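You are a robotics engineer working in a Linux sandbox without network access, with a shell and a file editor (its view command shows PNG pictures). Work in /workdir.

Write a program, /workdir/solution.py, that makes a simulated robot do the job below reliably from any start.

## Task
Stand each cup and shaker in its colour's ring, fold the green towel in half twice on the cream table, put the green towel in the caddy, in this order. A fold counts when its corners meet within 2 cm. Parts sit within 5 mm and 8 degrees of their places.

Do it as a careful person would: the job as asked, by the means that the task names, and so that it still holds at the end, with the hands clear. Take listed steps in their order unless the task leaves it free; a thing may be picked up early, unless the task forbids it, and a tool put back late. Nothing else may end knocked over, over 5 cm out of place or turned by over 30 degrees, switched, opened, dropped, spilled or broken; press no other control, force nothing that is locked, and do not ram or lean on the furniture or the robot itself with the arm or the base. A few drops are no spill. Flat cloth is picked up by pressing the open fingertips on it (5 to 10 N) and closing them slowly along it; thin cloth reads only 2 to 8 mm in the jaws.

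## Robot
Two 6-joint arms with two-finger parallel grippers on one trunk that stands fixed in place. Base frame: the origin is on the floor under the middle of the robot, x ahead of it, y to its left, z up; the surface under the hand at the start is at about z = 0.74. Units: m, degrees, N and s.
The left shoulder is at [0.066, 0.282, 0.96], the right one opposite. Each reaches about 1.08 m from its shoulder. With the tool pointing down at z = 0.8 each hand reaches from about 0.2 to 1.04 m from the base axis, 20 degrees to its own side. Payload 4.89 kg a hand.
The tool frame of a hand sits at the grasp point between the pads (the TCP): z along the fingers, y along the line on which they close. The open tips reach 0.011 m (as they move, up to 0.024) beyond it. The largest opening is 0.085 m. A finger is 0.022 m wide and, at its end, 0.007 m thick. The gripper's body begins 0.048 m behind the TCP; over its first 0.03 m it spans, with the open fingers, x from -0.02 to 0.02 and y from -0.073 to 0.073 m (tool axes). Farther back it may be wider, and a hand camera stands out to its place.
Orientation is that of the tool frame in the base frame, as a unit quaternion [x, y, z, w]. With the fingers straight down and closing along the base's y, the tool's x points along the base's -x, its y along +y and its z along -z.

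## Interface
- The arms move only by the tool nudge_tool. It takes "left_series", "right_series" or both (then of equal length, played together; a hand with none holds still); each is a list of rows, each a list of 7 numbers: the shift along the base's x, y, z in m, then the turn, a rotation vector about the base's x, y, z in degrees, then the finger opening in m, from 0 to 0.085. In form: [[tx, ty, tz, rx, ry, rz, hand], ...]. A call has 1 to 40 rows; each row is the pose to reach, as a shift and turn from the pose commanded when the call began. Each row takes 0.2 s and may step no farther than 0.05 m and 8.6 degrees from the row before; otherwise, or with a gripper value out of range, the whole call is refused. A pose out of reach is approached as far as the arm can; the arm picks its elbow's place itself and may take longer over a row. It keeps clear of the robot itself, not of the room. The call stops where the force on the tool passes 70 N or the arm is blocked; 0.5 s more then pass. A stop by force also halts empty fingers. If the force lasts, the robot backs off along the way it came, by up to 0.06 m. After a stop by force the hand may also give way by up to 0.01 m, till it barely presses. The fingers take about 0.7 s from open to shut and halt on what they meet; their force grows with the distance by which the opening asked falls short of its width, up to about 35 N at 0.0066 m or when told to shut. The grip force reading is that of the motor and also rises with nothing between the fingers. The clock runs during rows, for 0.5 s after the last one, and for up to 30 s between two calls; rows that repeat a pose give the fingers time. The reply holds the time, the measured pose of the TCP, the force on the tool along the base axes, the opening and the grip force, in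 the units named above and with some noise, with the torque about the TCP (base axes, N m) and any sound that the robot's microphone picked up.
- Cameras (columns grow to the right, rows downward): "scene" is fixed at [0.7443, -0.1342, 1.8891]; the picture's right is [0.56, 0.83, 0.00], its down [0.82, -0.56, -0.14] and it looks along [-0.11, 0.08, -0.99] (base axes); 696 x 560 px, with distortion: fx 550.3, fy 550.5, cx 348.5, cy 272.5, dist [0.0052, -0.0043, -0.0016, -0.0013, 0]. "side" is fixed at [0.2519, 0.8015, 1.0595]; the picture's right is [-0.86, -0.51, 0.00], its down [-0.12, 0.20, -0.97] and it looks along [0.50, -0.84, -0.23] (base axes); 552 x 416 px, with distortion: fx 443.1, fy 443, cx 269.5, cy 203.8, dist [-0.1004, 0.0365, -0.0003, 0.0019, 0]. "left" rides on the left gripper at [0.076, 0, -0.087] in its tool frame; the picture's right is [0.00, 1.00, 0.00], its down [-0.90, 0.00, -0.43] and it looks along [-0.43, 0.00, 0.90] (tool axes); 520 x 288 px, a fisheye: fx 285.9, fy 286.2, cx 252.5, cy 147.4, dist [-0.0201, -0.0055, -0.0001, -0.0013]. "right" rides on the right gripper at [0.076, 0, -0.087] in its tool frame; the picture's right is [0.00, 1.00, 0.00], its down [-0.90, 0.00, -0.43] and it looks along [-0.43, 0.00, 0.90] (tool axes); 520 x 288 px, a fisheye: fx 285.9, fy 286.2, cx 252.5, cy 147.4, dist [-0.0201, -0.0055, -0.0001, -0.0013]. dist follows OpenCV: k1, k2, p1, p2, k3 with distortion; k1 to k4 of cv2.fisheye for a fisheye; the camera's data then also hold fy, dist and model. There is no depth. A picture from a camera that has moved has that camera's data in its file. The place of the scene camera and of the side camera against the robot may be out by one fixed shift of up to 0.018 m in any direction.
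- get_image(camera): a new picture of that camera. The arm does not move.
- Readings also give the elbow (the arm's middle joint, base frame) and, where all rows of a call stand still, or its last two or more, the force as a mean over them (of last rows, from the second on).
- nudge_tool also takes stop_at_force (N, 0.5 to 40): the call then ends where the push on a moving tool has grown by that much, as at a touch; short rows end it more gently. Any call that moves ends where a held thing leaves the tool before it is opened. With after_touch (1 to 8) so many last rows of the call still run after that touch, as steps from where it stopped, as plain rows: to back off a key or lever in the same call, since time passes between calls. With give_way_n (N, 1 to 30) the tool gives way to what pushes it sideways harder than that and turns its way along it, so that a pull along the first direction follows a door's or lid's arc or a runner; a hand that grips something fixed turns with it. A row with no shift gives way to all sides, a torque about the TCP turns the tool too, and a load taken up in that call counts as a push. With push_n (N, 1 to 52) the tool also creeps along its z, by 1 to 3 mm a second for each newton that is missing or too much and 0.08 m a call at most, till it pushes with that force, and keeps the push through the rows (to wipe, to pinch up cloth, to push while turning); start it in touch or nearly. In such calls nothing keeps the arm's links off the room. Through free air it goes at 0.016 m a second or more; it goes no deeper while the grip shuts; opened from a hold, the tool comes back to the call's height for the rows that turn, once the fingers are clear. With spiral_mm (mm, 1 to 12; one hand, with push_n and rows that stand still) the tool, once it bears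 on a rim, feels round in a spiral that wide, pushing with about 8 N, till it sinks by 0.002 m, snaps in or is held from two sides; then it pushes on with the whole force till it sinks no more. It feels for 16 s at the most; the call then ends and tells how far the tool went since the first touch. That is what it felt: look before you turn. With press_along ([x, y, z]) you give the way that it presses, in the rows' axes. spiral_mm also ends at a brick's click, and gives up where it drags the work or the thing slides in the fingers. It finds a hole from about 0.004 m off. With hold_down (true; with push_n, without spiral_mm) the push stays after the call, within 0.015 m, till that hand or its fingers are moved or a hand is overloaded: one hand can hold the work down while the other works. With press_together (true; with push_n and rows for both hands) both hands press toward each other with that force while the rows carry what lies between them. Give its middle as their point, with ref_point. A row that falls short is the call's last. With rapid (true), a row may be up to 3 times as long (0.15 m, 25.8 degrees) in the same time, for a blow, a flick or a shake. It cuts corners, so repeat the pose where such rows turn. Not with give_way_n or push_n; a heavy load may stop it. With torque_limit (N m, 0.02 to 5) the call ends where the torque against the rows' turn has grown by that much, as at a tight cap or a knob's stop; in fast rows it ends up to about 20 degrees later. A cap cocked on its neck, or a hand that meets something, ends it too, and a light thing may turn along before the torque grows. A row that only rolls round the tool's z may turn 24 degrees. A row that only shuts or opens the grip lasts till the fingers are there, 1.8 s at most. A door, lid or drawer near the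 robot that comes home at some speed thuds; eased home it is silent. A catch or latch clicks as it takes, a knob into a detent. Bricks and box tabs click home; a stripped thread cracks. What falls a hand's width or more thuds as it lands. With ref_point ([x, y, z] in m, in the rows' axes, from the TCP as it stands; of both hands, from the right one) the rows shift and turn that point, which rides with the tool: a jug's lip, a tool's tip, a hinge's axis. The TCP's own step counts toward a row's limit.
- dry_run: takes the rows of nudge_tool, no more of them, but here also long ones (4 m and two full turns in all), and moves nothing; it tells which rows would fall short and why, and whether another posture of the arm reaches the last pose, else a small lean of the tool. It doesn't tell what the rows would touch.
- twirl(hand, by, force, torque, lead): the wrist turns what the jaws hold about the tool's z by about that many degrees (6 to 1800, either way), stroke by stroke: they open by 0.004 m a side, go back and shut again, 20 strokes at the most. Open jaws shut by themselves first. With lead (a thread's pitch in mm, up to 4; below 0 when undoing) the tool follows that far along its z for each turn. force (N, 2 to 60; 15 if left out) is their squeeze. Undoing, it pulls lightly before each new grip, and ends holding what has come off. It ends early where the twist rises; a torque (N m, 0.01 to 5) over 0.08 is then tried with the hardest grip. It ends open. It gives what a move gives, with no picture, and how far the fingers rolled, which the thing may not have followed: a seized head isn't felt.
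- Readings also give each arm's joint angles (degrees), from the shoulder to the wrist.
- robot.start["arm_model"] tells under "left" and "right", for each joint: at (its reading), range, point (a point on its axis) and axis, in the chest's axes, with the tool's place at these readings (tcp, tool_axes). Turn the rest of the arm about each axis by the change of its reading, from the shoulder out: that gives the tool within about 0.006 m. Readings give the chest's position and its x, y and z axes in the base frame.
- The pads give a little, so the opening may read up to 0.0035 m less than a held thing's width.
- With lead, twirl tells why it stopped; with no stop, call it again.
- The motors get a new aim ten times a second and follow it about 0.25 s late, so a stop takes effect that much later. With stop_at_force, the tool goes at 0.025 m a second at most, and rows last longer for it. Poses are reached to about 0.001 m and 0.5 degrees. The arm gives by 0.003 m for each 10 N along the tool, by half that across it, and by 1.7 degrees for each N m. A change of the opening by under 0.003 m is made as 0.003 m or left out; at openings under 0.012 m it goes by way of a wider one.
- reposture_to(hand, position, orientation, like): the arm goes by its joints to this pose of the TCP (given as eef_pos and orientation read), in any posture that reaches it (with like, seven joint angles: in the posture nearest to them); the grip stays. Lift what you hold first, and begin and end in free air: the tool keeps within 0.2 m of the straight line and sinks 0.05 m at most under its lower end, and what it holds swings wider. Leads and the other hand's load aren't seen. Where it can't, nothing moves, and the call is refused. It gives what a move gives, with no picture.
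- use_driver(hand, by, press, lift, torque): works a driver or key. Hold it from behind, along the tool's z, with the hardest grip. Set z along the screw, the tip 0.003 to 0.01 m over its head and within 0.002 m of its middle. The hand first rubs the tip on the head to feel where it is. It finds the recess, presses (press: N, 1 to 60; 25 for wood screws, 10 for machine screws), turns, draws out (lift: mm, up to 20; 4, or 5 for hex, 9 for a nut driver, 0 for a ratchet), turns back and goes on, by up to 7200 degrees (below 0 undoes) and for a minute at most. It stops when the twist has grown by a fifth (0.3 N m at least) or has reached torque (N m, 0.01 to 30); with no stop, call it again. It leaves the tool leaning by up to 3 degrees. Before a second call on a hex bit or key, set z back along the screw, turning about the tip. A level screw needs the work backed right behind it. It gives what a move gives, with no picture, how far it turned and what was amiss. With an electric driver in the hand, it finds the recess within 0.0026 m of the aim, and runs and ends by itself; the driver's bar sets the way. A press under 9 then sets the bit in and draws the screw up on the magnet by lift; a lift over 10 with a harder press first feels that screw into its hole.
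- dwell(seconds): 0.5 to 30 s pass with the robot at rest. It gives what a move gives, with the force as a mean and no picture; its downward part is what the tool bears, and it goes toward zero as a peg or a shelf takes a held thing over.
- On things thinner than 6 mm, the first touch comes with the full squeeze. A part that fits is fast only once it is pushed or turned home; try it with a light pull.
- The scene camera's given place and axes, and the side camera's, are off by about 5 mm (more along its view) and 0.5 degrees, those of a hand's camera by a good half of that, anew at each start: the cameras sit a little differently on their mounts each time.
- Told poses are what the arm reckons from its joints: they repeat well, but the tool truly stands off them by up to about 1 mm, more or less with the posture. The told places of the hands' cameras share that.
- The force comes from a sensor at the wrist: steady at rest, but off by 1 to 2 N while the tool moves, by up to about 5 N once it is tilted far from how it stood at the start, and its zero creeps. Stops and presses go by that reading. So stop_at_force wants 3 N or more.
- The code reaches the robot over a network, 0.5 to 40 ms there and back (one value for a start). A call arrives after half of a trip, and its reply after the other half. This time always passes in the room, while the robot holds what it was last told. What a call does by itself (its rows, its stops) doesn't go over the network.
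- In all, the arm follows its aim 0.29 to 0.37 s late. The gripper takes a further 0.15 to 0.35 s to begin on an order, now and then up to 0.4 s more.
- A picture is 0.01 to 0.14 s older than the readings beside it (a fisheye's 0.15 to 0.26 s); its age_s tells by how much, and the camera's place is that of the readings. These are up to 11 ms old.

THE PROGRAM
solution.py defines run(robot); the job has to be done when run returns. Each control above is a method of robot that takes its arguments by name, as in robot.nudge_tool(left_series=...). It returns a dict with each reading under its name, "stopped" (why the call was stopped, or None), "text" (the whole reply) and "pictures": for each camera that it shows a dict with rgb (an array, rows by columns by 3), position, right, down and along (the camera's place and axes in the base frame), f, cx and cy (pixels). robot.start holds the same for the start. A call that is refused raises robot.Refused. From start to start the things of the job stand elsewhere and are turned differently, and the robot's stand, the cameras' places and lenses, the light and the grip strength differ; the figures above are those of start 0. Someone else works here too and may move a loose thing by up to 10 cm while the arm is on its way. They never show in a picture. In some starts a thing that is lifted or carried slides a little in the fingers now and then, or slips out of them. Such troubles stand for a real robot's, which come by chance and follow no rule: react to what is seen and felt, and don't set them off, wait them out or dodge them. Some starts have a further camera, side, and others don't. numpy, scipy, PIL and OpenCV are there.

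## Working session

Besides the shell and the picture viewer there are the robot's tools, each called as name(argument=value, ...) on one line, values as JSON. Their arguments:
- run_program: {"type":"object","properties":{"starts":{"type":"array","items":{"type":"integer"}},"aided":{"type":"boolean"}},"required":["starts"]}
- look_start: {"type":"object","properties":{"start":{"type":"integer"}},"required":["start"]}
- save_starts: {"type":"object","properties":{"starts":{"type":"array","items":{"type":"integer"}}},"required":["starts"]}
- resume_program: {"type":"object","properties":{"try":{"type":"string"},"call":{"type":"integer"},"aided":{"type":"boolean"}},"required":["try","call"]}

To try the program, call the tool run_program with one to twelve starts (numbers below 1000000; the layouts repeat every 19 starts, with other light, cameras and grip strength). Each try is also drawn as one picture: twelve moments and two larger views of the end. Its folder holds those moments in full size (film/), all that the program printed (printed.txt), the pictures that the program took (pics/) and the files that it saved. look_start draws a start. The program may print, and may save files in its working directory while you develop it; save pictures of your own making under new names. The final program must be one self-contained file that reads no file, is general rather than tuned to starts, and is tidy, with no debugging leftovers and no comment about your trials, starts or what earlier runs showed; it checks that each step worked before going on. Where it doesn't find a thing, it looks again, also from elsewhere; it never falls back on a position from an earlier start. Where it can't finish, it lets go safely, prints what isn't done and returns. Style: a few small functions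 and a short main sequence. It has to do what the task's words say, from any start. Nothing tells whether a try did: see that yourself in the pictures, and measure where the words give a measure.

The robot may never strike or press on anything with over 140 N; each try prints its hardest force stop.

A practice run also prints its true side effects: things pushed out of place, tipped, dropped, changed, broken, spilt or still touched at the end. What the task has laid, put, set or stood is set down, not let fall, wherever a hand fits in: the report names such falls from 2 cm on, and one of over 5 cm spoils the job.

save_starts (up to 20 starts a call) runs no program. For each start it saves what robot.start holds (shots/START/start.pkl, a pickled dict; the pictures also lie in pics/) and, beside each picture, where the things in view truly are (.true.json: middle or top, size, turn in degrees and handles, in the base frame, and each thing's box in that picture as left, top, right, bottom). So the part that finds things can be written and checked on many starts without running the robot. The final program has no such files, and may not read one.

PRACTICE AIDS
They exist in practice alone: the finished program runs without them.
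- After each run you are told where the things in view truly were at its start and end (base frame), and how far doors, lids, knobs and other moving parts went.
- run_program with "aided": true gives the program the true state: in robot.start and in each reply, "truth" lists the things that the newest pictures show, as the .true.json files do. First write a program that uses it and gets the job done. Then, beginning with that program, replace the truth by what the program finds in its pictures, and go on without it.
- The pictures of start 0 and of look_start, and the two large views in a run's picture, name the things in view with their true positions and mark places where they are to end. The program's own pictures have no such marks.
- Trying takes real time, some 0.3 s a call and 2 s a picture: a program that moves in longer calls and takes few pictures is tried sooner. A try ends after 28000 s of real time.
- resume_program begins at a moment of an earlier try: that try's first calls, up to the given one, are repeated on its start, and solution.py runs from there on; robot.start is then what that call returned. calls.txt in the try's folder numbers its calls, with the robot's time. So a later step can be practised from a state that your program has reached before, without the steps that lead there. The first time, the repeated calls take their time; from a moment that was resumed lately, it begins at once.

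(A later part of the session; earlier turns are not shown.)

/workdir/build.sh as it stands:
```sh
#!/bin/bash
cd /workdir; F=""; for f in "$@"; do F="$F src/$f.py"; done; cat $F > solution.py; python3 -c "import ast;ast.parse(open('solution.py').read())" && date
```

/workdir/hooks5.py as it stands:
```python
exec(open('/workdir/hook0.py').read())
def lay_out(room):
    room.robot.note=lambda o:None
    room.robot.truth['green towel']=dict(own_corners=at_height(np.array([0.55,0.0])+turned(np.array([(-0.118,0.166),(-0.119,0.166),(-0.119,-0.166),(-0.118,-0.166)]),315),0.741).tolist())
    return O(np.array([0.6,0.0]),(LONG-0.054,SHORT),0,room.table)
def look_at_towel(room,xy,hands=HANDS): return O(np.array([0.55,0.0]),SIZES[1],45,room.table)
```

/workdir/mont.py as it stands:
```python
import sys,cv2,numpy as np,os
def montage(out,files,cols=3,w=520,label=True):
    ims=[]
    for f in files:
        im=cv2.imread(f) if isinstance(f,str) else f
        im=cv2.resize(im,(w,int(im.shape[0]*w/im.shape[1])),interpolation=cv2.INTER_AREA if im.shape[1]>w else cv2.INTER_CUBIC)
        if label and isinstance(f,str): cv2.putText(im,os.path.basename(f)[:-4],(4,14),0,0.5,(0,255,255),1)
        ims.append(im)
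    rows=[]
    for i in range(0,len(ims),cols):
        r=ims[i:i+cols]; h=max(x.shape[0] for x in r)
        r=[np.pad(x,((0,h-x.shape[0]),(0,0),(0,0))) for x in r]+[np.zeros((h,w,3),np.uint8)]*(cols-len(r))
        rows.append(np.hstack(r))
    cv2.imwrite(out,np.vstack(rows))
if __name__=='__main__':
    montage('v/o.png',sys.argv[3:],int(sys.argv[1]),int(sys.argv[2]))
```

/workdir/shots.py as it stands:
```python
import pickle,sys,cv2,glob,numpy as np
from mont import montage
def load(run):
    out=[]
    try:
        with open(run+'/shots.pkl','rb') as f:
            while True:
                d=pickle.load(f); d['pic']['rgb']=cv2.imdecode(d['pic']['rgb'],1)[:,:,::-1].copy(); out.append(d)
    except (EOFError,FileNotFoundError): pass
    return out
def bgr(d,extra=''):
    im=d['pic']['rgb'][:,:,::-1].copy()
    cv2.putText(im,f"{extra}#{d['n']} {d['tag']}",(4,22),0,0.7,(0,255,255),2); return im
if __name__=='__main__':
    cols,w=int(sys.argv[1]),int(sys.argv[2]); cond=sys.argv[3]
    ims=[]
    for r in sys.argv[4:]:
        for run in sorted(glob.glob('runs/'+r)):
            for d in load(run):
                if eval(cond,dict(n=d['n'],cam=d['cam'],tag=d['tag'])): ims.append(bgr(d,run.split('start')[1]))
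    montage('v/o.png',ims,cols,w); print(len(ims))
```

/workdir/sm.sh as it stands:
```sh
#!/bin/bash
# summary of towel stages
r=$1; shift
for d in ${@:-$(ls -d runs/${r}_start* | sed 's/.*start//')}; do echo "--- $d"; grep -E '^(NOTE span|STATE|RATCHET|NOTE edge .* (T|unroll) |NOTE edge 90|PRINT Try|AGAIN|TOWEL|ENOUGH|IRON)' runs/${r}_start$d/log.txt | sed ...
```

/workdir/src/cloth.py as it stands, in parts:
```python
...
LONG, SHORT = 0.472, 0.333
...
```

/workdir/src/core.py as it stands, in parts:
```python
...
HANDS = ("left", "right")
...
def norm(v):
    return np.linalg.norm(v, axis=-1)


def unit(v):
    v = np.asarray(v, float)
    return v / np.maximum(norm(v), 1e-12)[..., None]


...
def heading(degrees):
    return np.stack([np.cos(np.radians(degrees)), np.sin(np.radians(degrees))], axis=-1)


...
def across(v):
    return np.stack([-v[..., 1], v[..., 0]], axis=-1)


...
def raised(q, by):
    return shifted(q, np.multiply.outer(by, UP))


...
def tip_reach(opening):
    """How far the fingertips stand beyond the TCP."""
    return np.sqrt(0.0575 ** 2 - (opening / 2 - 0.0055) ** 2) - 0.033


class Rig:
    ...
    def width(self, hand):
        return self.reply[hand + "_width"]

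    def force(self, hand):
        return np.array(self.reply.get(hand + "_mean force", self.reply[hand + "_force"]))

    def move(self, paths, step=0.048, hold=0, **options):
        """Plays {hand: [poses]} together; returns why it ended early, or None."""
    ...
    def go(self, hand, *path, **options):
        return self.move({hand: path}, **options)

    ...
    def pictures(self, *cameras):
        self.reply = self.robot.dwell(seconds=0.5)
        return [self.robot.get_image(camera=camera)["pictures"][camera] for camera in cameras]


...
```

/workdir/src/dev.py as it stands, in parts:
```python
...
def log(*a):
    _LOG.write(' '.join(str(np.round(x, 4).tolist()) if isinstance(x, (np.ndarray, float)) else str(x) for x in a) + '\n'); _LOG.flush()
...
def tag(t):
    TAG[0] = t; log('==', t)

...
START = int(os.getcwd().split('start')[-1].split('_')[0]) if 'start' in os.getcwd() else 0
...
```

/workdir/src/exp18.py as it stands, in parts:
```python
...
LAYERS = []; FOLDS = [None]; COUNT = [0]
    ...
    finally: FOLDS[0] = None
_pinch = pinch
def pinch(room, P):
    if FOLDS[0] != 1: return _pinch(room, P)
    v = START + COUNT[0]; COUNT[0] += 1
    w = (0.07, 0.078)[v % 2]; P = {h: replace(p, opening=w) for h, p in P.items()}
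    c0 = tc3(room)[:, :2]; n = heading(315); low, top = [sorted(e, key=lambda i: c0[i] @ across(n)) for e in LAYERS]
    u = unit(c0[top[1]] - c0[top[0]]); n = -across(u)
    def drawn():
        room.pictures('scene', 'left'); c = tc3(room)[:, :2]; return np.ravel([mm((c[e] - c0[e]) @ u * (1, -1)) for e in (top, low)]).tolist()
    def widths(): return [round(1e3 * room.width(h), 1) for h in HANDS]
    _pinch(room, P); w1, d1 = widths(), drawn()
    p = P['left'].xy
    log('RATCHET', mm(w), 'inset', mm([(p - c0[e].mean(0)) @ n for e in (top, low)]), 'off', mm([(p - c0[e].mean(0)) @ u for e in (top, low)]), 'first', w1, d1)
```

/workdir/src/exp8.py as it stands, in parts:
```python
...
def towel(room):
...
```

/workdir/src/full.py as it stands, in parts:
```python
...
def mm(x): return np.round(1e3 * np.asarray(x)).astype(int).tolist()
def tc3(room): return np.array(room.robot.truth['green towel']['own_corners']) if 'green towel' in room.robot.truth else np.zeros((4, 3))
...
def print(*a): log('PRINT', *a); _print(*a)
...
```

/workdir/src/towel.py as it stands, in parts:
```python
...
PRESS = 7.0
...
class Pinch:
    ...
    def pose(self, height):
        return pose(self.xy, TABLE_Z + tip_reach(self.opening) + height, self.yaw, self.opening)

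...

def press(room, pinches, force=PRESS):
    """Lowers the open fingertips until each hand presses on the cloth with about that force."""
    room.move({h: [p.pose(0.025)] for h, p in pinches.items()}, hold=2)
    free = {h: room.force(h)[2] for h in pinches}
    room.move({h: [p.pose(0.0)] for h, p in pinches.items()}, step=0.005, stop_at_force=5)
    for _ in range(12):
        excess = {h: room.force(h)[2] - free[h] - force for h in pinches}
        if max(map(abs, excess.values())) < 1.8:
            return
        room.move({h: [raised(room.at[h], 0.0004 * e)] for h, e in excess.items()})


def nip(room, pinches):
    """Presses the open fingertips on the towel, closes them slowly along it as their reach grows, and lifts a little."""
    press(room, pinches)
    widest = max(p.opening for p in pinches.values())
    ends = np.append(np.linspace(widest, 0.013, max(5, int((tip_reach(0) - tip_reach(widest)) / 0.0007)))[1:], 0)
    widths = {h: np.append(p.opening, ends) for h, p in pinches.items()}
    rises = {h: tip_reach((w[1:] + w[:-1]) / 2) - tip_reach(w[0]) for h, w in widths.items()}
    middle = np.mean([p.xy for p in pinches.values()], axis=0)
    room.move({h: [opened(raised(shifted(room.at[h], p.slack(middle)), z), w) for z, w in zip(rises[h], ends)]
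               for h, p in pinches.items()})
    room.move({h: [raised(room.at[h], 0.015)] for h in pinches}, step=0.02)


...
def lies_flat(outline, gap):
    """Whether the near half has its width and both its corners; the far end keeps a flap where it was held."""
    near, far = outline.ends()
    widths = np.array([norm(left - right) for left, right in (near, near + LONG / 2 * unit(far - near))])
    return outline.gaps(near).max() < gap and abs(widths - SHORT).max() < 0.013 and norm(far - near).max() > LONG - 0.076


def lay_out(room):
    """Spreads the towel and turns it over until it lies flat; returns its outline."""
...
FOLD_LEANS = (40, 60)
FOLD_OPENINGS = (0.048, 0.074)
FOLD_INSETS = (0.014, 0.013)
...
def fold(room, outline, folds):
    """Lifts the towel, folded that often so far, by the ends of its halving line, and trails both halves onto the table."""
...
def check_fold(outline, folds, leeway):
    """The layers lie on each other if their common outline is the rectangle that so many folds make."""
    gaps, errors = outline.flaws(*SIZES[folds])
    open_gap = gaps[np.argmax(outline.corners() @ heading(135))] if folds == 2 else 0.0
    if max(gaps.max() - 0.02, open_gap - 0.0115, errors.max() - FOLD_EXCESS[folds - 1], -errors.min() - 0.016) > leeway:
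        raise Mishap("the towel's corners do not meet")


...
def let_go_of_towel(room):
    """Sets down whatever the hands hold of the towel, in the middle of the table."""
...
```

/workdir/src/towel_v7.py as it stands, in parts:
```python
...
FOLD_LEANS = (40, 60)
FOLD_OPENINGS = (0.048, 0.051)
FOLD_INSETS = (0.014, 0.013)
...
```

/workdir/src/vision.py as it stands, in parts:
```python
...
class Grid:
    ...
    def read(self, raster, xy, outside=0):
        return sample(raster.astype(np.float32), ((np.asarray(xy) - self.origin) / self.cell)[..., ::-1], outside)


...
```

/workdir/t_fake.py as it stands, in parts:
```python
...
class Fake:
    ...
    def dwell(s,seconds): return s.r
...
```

```bash
cd /workdir; cat > f2g.py <<'E'
import sys,re,glob,numpy as np
from shots import load
for g in sys.argv[1:]:
  for run in sorted(glob.glob('runs/'+g)):
    D=load(run); s=''
    for d in D:
        r=d['read']
        if d['cam']=='scene' and 0.001<r['left_width']<0.013 and 0.001<r['right_width']<0.013:
            s+=' %s:%.1f/%.0f,%.1f/%.0f'%(d['tag'].split('/')[-1][:6],1e3*r['left_width'],r['left_finger_force'],1e3*r['right_width'],r['right_finger_force'])
    print(run[5:],s)
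E
python3 f2g.py '029_*' '028_start6*' | cut -c1-420; grep -n "" runs/029_start96/calls.txt | sed -n 20,26p | cut -c1-600; ls runs/029_start96
```

```text
029_start101  take_d:2.4/32,2.4/5 take_s:2.4/32,2.4/5 T:2.4/32,2.8/5 fold:2.4/32,2.4/32 fold:2.4/32,2.4/32 fold:4.1/32,3.6/32 fold:4.1/31,3.6/32
029_start104  take_d:2.5/5,1.5/22 take_s:2.5/5,1.5/22 T:2.5/4,2.7/4 fold:2.7/5,2.5/22 fold:2.7/5,2.5/22 fold:4.7/21,4.5/6 fold:4.7/22,4.5/6
029_start108  take_d:1.2/24,2.0/25 take_s:1.2/24,2.0/25 take_d:3.2/11,12.4/23 take_d:3.2/11,2.4/25 take_s:3.2/11,2.4/25 take_s:3.2/11,2.4/25 T:3.2/10,2.4/25 fold:2.4/25,2.4/25 fold:2.4/24,2.4/24 take_d:2.4/25,2.4/24
029_start111  take_d:2.7/8,2.3/9 take_s:2.7/8,2.3/9 T:2.7/8,2.7/11 fold:2.7/5,2.7/8 fold:2.7/5,2.7/8 fold:3.1/43,4.3/11 fold:3.1/44,4.3/10
029_start113  take_d:3.2/3,4.8/22 take_s:3.2/2,4.8/23 take_s:3.2/3,4.8/23 take_s:3.2/3,4.8/22 T:2.4/22,4.8/23 take_d:6.7/20,1.9/23
029_start76  take_d:2.5/32,1.5/32 take_s:2.5/32,1.5/32 T:2.5/32,2.8/4 fold:2.8/4,2.5/32 fold:2.8/4,2.5/32 fold:4.7/31,4.7/6 fold:4.7/32,4.7/6
029_start78  take_d:3.0/8,2.2/7 take_s:3.0/9,2.2/7 T:3.0/8,2.2/42 fold:3.0/4,2.2/42 fold:3.3/5,2.2/42 fold:3.0/11,4.8/10 fold:3.0/11,4.8/10 take_d:3.0/10,2.2/14 take_s:3.0/10,3.0/14 take_s:3.0/11,3.0/14 take_s:3.0/10,3.0/14 T:3.0/10,2.2/42
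029_start81  take_d:2.1/42,2.1/41 take_s:2.1/42,2.1/42 T:2.1/42,2.4/42 fold:2.7/6,2.4/42 fold:2.7/6,2.4/42 fold:3.9/8,5.1/9 fold:3.9/8,4.8/8
029_start90  take_d:2.7/20,2.0/20 take_d:3.2/8,2.0/20 take_d:3.2/8,4.7/3 take_s:3.2/8,4.7/3 take_s:3.2/9,4.7/3 take_s:3.2/9,4.7/3 T:2.5/19,4.7/4 fold:2.7/4,3.2/3 fold:2.7/5,3.2/3 fold:6.0/8,4.5/20 fold:6.0/8,4.5/20
029_start91  take_d:2.0/35,2.4/14 take_s:2.0/35,2.4/14 T:2.0/35,2.8/14 fold:2.8/8,2.8/4 fold:2.8/9,2.8/4 fold:3.6/35,4.0/35 fold:3.6/35,4.0/35
029_start93  take_d:2.0/37,2.0/37 take_s:2.0/36,2.0/37 T:2.0/37,2.4/37 fold:2.8/6,2.8/6 fold:2.8/6,2.8/6 fold:4.4/37,5.2/7 fold:4.8/37,5.2/8
029_start96  take_d:1.9/21,1.9/21 take_s:1.9/21,1.9/21 T:1.9/21,3.2/2 fold:2.6/21,2.6/21 fold:2.6/21,2.6/21 fold:2.6/21,1.9/21 fold:2.6/21,1.9/21 take_d:2.6/21,2.6/2 take_s:2.6/20,2.6/2 T:2.6/21,2.6/20 fold:2.6/20,2.6/21 fold:2.6/21,2.6/21 fold:3.2/2,3.8/21 fold:3.2/2,3.8/21
028_start61  take_d:2.4/7,1.9/35 take_s:2.4/7,1.9/34 T:1.9/6,2.4/34 fold:2.4/35,2.9/7 fold:2.4/35,2.9/6 fold:2.9/7,3.1/34 fold:2.9/6,3.1/34 take_d:2.4/35,2.4/35 take_s:2.4/35,2.4/34 T:2.4/35,2.4/35 fold:2.4/35,2.4/34 fold:2.4/35,2.4/35 fold:2.4/35,4.8/5 fold:2.4/35,4.8/6 take_d:1.9/35,10.1/30 take_s:1.9/35,10.1/29 T:2.4/35,10.1/29 fold:2.4/35,2.9/5 fold:2.4/34,2.9/4 fold:2.4/34,3.6/35 fold:2.4/35,3.6/35 take_d:2.4/35
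028_start62  take_d:2.0/27,2.0/26 take_s:2.0/27,2.0/27 T:2.0/27,2.3/26 fold:2.3/27,2.3/26 fold:2.3/26,2.3/27 fold:5.6/4,3.6/27 fold:5.6/4,3.6/27 take_d:2.6/7,2.0/27 take_s:2.6/6,2.0/27 T:3.3/7,2.3/27 take_d:3.6/3,3.6/3 take_s:3.6/3,3.6/4 T:3.6/3,2.3/27 fold:2.3/27,2.6/6 fold:2.3/27,2.6/6 fold:5.0/27,4.3/5 fold:5.0/27,4.3/5
028_start64  take_d:2.1/34,2.7/4 take_s:2.1/34,2.7/4 T:2.1/33,2.1/34 fold:2.7/6,2.7/3 fold:2.7/6,2.7/4 fold:2.7/34,3.6/34 fold:2.7/34,3.6/34 take_t:3.6/5,2.7/12 take_d:3.6/5,3.3/12 take_t:3.6/5,2.1/33 take_d:2.4/34,2.1/34 take_d:2.1/33,2.1/34 take_s:2.1/34,2.1/34 T:2.1/34,2.4/34 fold:2.7/4,2.4/34 fold:2.7/5,2.4/34 take_d:2.4/33,3.6/4 take_s:2.4/34,3.6/4 T:2.7/14,3.6/4 fold:2.7/4,2.4/34 fold:2.7/4,2.4/33 fold:2.4/34,3
028_start65  take_d:3.0/8,2.3/9 take_s:3.0/8,2.3/9 T:3.0/9,2.7/7 fold:2.3/43,2.3/42 fold:2.3/43,2.3/44 fold:2.3/43,2.3/43 fold:2.3/43,2.3/43 take_d:2.7/12,2.3/43 take_s:2.7/11,2.3/43 T:2.7/12,2.7/5 fold:2.3/43,2.7/10 fold:2.3/42,2.7/11 fold:2.3/43,2.3/42 fold:2.3/43,2.3/43 take_d:2.3/43,2.3/43 take_s:2.3/43,2.3/43 T:2.3/44,2.3/43 take_d:1.9/44,3.0/10 take_s:1.9/42,3.0/9 T:1.9/42,2.3/42
028_start67  take_d:2.6/9,2.6/42 take_s:2.6/8,2.6/42 T:2.6/9,2.6/41 fold:2.6/42,2.9/8 fold:2.6/42,2.9/8 fold:2.6/42,1.9/42 fold:2.6/42,1.9/42 take_d:2.6/42,1.9/42 take_s:2.6/42,1.9/42 T:2.6/42,2.9/7 take_d:2.6/42,2.6/42 take_s:2.6/42,2.6/41 take_s:2.6/42,2.6/42 take_s:2.6/42,2.6/42 T:2.6/42,2.9/4
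028_start69  take_d:1.3/5,2.9/4 take_s:1.3/4,2.9/4 take_d:2.9/5,2.9/5 take_s:2.9/4,2.9/5 T:2.9/5,2.3/45 fold:2.3/45,2.9/7 fold:2.3/46,2.9/6 fold:2.3/45,3.2/45 fold:2.3/45,3.2/45 take_d:2.3/10,3.6/16 take_s:2.3/10,3.6/16 T:2.3/10,2.9/5 fold:2.3/45,2.9/8 fold:2.3/45,2.9/8 fold:2.9/45,4.3/11 fold:2.9/45,4.3/10 take_t:2.9/5,2.3/7 take_d:2.9/4,2.3/8 take_t:2.9/10,2.3/8 take_d:2.9/9,2.3/8 take_t:2.9/10,3.2/5 take_d:2.9/10,
20:20 30.6 s nudge_tool
21:21 31.5 s nudge_tool
22:22 38.7 s nudge_tool
23:23 40.1 s nudge_tool
24:24 44.0 s nudge_tool
25:25 46.2 s nudge_tool
26:26 48.6 s nudge_tool
calls.txt
film
film.png
log.txt
pics
printed.txt
room.pkl
shots.pkl
solution.py
```

```bash
cd /workdir; for d in runs/01[6-9]_* runs/02[0134]_*; do echo $d; grep -E "^#" $d/log.txt | grep real= | sed -n '1p;$p' | cut -c1-50; stat -c %y $d/solution.py $d/log.txt $d/film.png | cut -c12-19 | tr '\n' ' '; head -3 $d/calls.txt | tr '\n' ' '; echo; done; cat src/res.py
```

```text
runs/016_start18
#1 dwell t=151.9 real=636 {'seconds': 0.5}  | l [0
#31 dwell t=187.1 real=759 {'seconds': 0.5}  | l [
18:25:43 18:38:24 00:00:00 1 2.8 s nudge_tool 2 3.9 s dwell 3 3.9 s get_image 
runs/017_start18
#1 dwell t=188.1 real=110 {'seconds': 0.5}  | l [0
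#51 dwell t=274.8 real=348 {'seconds': 0.5}  | l [
18:41:19 18:47:08 00:00:00 1 2.8 s nudge_tool 2 3.9 s dwell 3 3.9 s get_image 
runs/018_start18
#1 dwell t=188.1 real=2 {'seconds': 0.5}  | l [0.5
#60 dwell t=251.7 real=245 {'seconds': 0.5}  | l [
18:52:44 18:56:52 00:00:00 1 2.8 s nudge_tool 2 3.9 s dwell 3 3.9 s get_image 
runs/019_start18
#1 nudge t=188.1 real=2   | l [0.5707, 0.1402, 1.0
#11 nudge t=209.5 real=82   | l [0.7203, -0.0163, 
19:10:04 19:11:27 00:00:00 1 2.8 s nudge_tool 2 3.9 s dwell 3 3.9 s get_image 
runs/020_start18
#1 nudge t=188.1 real=2   | l [0.5707, 0.1402, 1.0
#2 dwell t=189.1 real=3 {'seconds': 0.5}  | l [0.5
19:12:44 19:12:51 00:00:00 1 2.8 s nudge_tool 2 3.9 s dwell 3 3.9 s get_image 
runs/021_start18
#1 nudge t=188.1 real=2   | l [0.5707, 0.1402, 1.0
#62 dwell t=310.1 real=364 {'seconds': 0.5}  | l [
19:13:32 19:19:39 00:00:00 1 2.8 s nudge_tool 2 3.9 s dwell 3 3.9 s get_image 
runs/023_start4
#1 nudge t=134.3 real=325   | l [0.6292, 0.0603, 1
#50 dwell t=213.0 real=636 {'seconds': 0.5}  | l [
20:23:32 20:34:12 00:00:00 1 2.8 s nudge_tool 2 3.8 s dwell 3 3.9 s get_image 
runs/024_start4
#1 nudge t=134.3 real=2   | l [0.6292, 0.0603, 1.0
#62 dwell t=227.3 real=417 {'seconds': 0.5}  | l [
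20:36:37 20:43:39 00:00:00 1 2.8 s nudge_tool 2 3.8 s dwell 3 3.9 s get_image 

# ---- resumed experiments
def tc3(room): return np.array(room.robot.truth['green towel']['own_corners'])
def tc(room): return tc3(room)[:, :2]
def errs(c): return np.round(1e3 * (norm(c - np.roll(c, -1, 0)) - (LONG, SHORT, LONG, SHORT))).tolist(), np.round(1e3 * (norm(c[:2] - c[2:]) - DIAGONAL)).tolist()
def resumed(robot, run):
    room = Room.__new__(Room); Rig.__init__(room, Spy(robot))
    room.table, room.white, room.mount = pickle.load(open(f'/workdir/runs/{run}/room.pkl', 'rb'))
    pickle.dump((room.table, room.white, room.mount), open('room.pkl', 'wb'))
    room.grid = Grid(room.table, TABLE_HALF + 0.02, 0.005); room.board = room.towel = np.zeros(room.grid.xy.shape[:2], bool)
    room.pinches, room.loose, room.placed, room.caddy = {}, {}, set(), Caddy(room.table + (0.065, -0.39), 0.0)
    return room
def peek(room, t, *cams):
    tag('T ' + t); room.pictures(*(cams or ('scene',))); c = tc3(room); log('PEEK', t, *errs(c[:, :2])); return c[:, :2]
def touch(room, spots, n=4.0, floor=0.002):
    room.move({h: [opened(over(room.at[h]), p.opening), p.pose(0.03)] for h, p in spots.items()})
    room.move({h: [p.pose(floor)] for h, p in spots.items()}, step=0.012)
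    slide(room, {h: np.zeros(2) for h in spots}, n, 3)
def slide(room, by, n=4.0, hold=0):
    room.move({h: [shifted(room.at[h], d)] for h, d in by.items()}, step=0.005, push_n=n, hold=hold)
    for h in by: room.at[h] = room.measured(h)
def up(room, hands=HANDS, by=0.08): room.move({h: [raised(room.at[h], by)] for h in hands})
def pairs(c): return np.round(1e3 * np.array([c[0] - c[1], c[3] - c[2]]).ravel())
```

```bash
cd /workdir; cat > solution.py <<'E'
import time
def run(robot):
    a = time.time()
    for _ in range(3): robot.dwell(seconds=5)
    print("from", time.strftime("%H:%M:%S", time.gmtime(a)), "to", time.strftime("%H:%M:%S", time.gmtime()))
    raise SystemExit("timing probe only")
E
```

```text
(no output)
```

resume_program(try="032_start163", call=5, aided=true)

```text
start 163: the program crashed; ended at 22 s after 3 calls; force stops 0; side effects: none; picture: runs/033_start163/film.png
truly, at the start (base frame, m): red picnic cup middle [0.82, 0.471, 0.783], turned -138.0 degrees; yellow picnic cup middle [0.628, 0.439, 0.783], turned -89.0 degrees; blue picnic cup middle [0.917, 0.481, 0.783], turned -18.0 degrees; orange picnic cup middle [0.713, 0.441, 0.783], turned -89.0 degrees; salt shaker middle [0.692, 0.264, 0.756], turned 179.0 degrees; pepper shaker middle [0.865, 0.381, 0.784], turned 66.0 degrees; herb shaker middle [0.708, 0.379, 0.784], turned -110.0 degrees; spice shaker middle [0.766, 0.369, 0.784], turned -79.0 degrees; green towel middle [0.738, 0.013, 0.762], its own corners [[0.73, 0.093, 0.75], [0.852, 0.001, 0.743], [0.794, -0.029, 0.793], [0.619, 0.103, 0.741]], 24% lying open; cream table top [0.689, 0.011, 0.74], turned 90.0 degrees; caddy top [0.692, -0.379, 0.746], turned -90.0 degrees; cup board middle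 [0.757, 0.401, 0.744], turned -89.0 degrees; green outlet valve middle [0.739, 0.715, 0.757], turned -90.0 degrees
truly, at the end (base frame, m): red picnic cup middle [0.82, 0.471, 0.783], turned -138.0 degrees; yellow picnic cup middle [0.628, 0.439, 0.783], turned -89.0 degrees; blue picnic cup middle [0.917, 0.481, 0.783], turned -18.0 degrees; orange picnic cup middle [0.713, 0.441, 0.783], turned -89.0 degrees; salt shaker middle [0.692, 0.264, 0.756], turned 179.0 degrees; pepper shaker middle [0.865, 0.381, 0.784], turned 66.0 degrees; herb shaker middle [0.708, 0.379, 0.784], turned -110.0 degrees; spice shaker middle [0.766, 0.369, 0.784], turned -79.0 degrees; green towel middle [0.738, 0.013, 0.762], its own corners [[0.73, 0.093, 0.75], [0.852, 0.001, 0.743], [0.794, -0.029, 0.793], [0.619, 0.103, 0.741]], 24% lying open; cream table top [0.689, 0.011, 0.74], turned 90.0 degrees; caddy top [0.692, -0.379, 0.746], turned -90.0 degrees; cup board middle [0.757, 0.401, 0.744], turned -89.0 degrees; caddy middle [0.754, -0.379, 0.758], turned -90.0 degrees
from 05:47:52 to 05:48:05
timing probe only
```

resume_program(try="032_start160", call=5, aided=true)

```text
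start 160: the program crashed; ended at 22 s after 3 calls; force stops 0; side effects: none; picture: runs/034_start160/film.png
truly, at the start (base frame, m): red picnic cup middle [0.793, 0.394, 0.783], turned -7.0 degrees; yellow picnic cup middle [0.574, 0.413, 0.783], turned -13.0 degrees; blue picnic cup middle [0.868, 0.376, 0.783], turned -178.0 degrees; orange picnic cup middle [0.665, 0.443, 0.781], turned 66.0 degrees; salt shaker middle [0.627, 0.296, 0.784], turned 58.0 degrees; pepper shaker middle [0.831, 0.306, 0.784], turned -90.0 degrees; herb shaker middle [0.576, 0.306, 0.784], turned -90.0 degrees; spice shaker middle [0.759, 0.219, 0.756], turned -1.0 degrees; green towel middle [0.685, -0.034, 0.762], its own corners [[0.723, 0.029, 0.747], [0.756, -0.122, 0.742], [0.687, -0.1, 0.801], [0.649, 0.121, 0.741]], 24% lying open; cream table top [0.639, -0.039, 0.74], turned 90.0 degrees; caddy top [0.642, -0.429, 0.746], turned -90.0 degrees; cup board middle [0.704, 0.351, 0.744], turned -90.0 degrees; green outlet valve middle [0.689, 0.665, 0.757], turned -90.0 degrees; chrome valve cover middle [0.759, 0.665, 0.759], turned -90.0 degrees; caddy middle [0.704, -0.429, 0.758], turned -90.0 degrees
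truly, at the end (base frame, m): red picnic cup middle [0.793, 0.394, 0.783], turned -7.0 degrees; yellow picnic cup middle [0.574, 0.413, 0.783], turned -13.0 degrees; blue picnic cup middle [0.868, 0.376, 0.783], turned -178.0 degrees; orange picnic cup middle [0.665, 0.443, 0.781], turned 66.0 degrees; salt shaker middle [0.627, 0.296, 0.784], turned 58.0 degrees; pepper shaker middle [0.831, 0.306, 0.784], turned -90.0 degrees; herb shaker middle [0.576, 0.306, 0.784], turned -90.0 degrees; spice shaker middle [0.759, 0.219, 0.756], turned -1.0 degrees; green towel middle [0.685, -0.034, 0.762], its own corners [[0.723, 0.029, 0.747], [0.756, -0.122, 0.742], [0.687, -0.1, 0.801], [0.649, 0.121, 0.741]], 24% lying open; cream table top [0.639, -0.039, 0.74], turned 90.0 degrees; caddy top [0.642, -0.429, 0.746], turned -90.0 degrees; cup board middle [0.704, 0.351, 0.744], turned -90.0 degrees; caddy middle [0.704, -0.429, 0.758], turned -90.0 degrees; green outlet valve middle [0.689, 0.665, 0.757], turned -90.0 degrees
from 05:49:01 to 05:49:14
timing probe only
```

```bash
cd /workdir; python3 - <<'E'
s=open('src/towel.py').read()
s=s.replace("FOLD_OPENINGS = (0.048, 0.074)","FOLD_OPENINGS = (0.048, 0.051)")
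s=s.replace('''    widest = max(p.opening for p in pinches.values())
    ends = np.append(np.linspace(widest, 0.013, max(5, int((tip_reach(0) - tip_reach(widest)) / 0.0007)))[1:], 0)
''','''    widest = max(p.opening for p in pinches.values())
    ends = np.append(np.linspace(widest, 0.013, int(np.clip(widest / 0.009, 1, 5)))[1:], 0)
''')
s=s.replace("and norm(far - near).max() > LONG - 0.076","and norm(far - near).min() > LONG - 0.085")
s=s.replace('''def press(room, pinches, force=PRESS):
    """Lowers the open fingertips until each hand presses on the cloth with about that force."""
    room.move({h: [p.pose(0.025)] for h, p in pinches.items()}, hold=2)''','''def press(room, pinches, height, force=PRESS):
    """Lowers the open fingertips from that height until each hand presses on the cloth with about that force."""
    room.move({h: [p.pose(height)] for h, p in pinches.items()}, hold=2)''')
s=s.replace('''def nip(room, pinches):''','''def nip(room, pinches, height=0.025):''').replace("    press(room, pinches)\n","    press(room, pinches, height)\n")
open('src/towel.py','w').write(s)
s=open('src/exp18.py').read()
a=s.index("_pinch = pinch")
s=s[:a].replace('2100','1650')+'''_pinch = pinch
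def pinch(room, P):
    if FOLDS[0] != 1: return _pinch(room, P)
    A = START % 2 == 0
    if A: P = dict(P, left=replace(P['left'], opening=0.044))
    c0 = tc3(room)[:, :2]; n = heading(315); low, top = [sorted(e, key=lambda i: c0[i] @ across(n)) for e in LAYERS]
    u = unit(c0[top[1]] - c0[top[0]]); n = -across(u)
    def state():
        room.pictures('scene', 'left'); c = tc3(room)[:, :2]
        return [round(1e3 * room.width(h), 1) for h in HANDS], np.ravel([mm((c[e] - c0[e]) @ u * (1, -1)) for e in (top, low)]).tolist()
    def again(w):
        room.go('left', raised(room.at['left'], -0.007)); nip(room, dict(left=replace(room.pinches['left'], opening=w)), 0.009); return ['>', mm(w), *state()]
    _pinch(room, P); out = list(state())
    if A:
        out += again(0.018)
        if room.width('left') < 0.0033: out += again(0.021)
        if room.width('left') < 0.0033: out += again(0.054)
    else: out += again(0.054)
    p = P['left'].xy
    log('RATCHET', mm(P['left'].opening), 'inset', mm([(p - c0[e].mean(0)) @ n for e in (top, low)]), 'off', mm([(p - c0[e].mean(0)) @ u for e in (top, low)]), *out)
def put_towel_away(room):
    tag('T')
    for attempt in range(3):
        try:
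            outline = lay_out(room)
            for folds in (0, 1):
                outline = fold(room, outline, folds)
                check_fold(outline, folds + 1, 0.1)
            return
        except Mishap as e: print('Trying again:', e); let_go_of_towel(room)
'''
open('src/exp19.py','w').write(s)
E
sed -i 's/cut -c1-150/cut -c1-200/' sm.sh
python3 -c "
import numpy as np
for w in (0.018,0.021,0.044,0.046,0.048,0.054,0.06): print(w,np.append(np.linspace(w, 0.013, int(np.clip(w / 0.009, 1, 5)))[1:], 0))"
./build.sh core vision pieces caddy move plan room handle cloth towel main dev full only exp19; python3 t_fake.py 5 "$(cat hooks5.py)" | tail -3;  python3 t_fake.py 4 "$(cat hooks5.py)" | tail -3
```

```text
0.018 [0.013 0.   ]
0.021 [0.013 0.   ]
0.044 [0.03366667 0.02333333 0.013      0.        ]
0.046 [0.03775 0.0295  0.02125 0.013   0.     ]
0.048 [0.03925 0.0305  0.02175 0.013   0.     ]
0.054 [0.04375 0.0335  0.02325 0.013   0.     ]
0.06 [0.04825 0.0365  0.02475 0.013   0.     ]
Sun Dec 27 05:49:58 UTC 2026
Not done: the red cup is not in its ring; the yellow cup is not in its ring; the blue cup is not in its ring; the orange cup is not in its ring; the purple shaker is not in its ring; the green shaker is not in its ring; the black shaker is not in its ring; the white shaker is not in its ring; the towel is not folded and in the caddy
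Not done: the red cup is not in its ring; the yellow cup is not in its ring; the blue cup is not in its ring; the orange cup is not in its ring; the purple shaker is not in its ring; the green shaker is not in its ring; the black shaker is not in its ring; the white shaker is not in its ring; the towel is not folded and in the caddy
```

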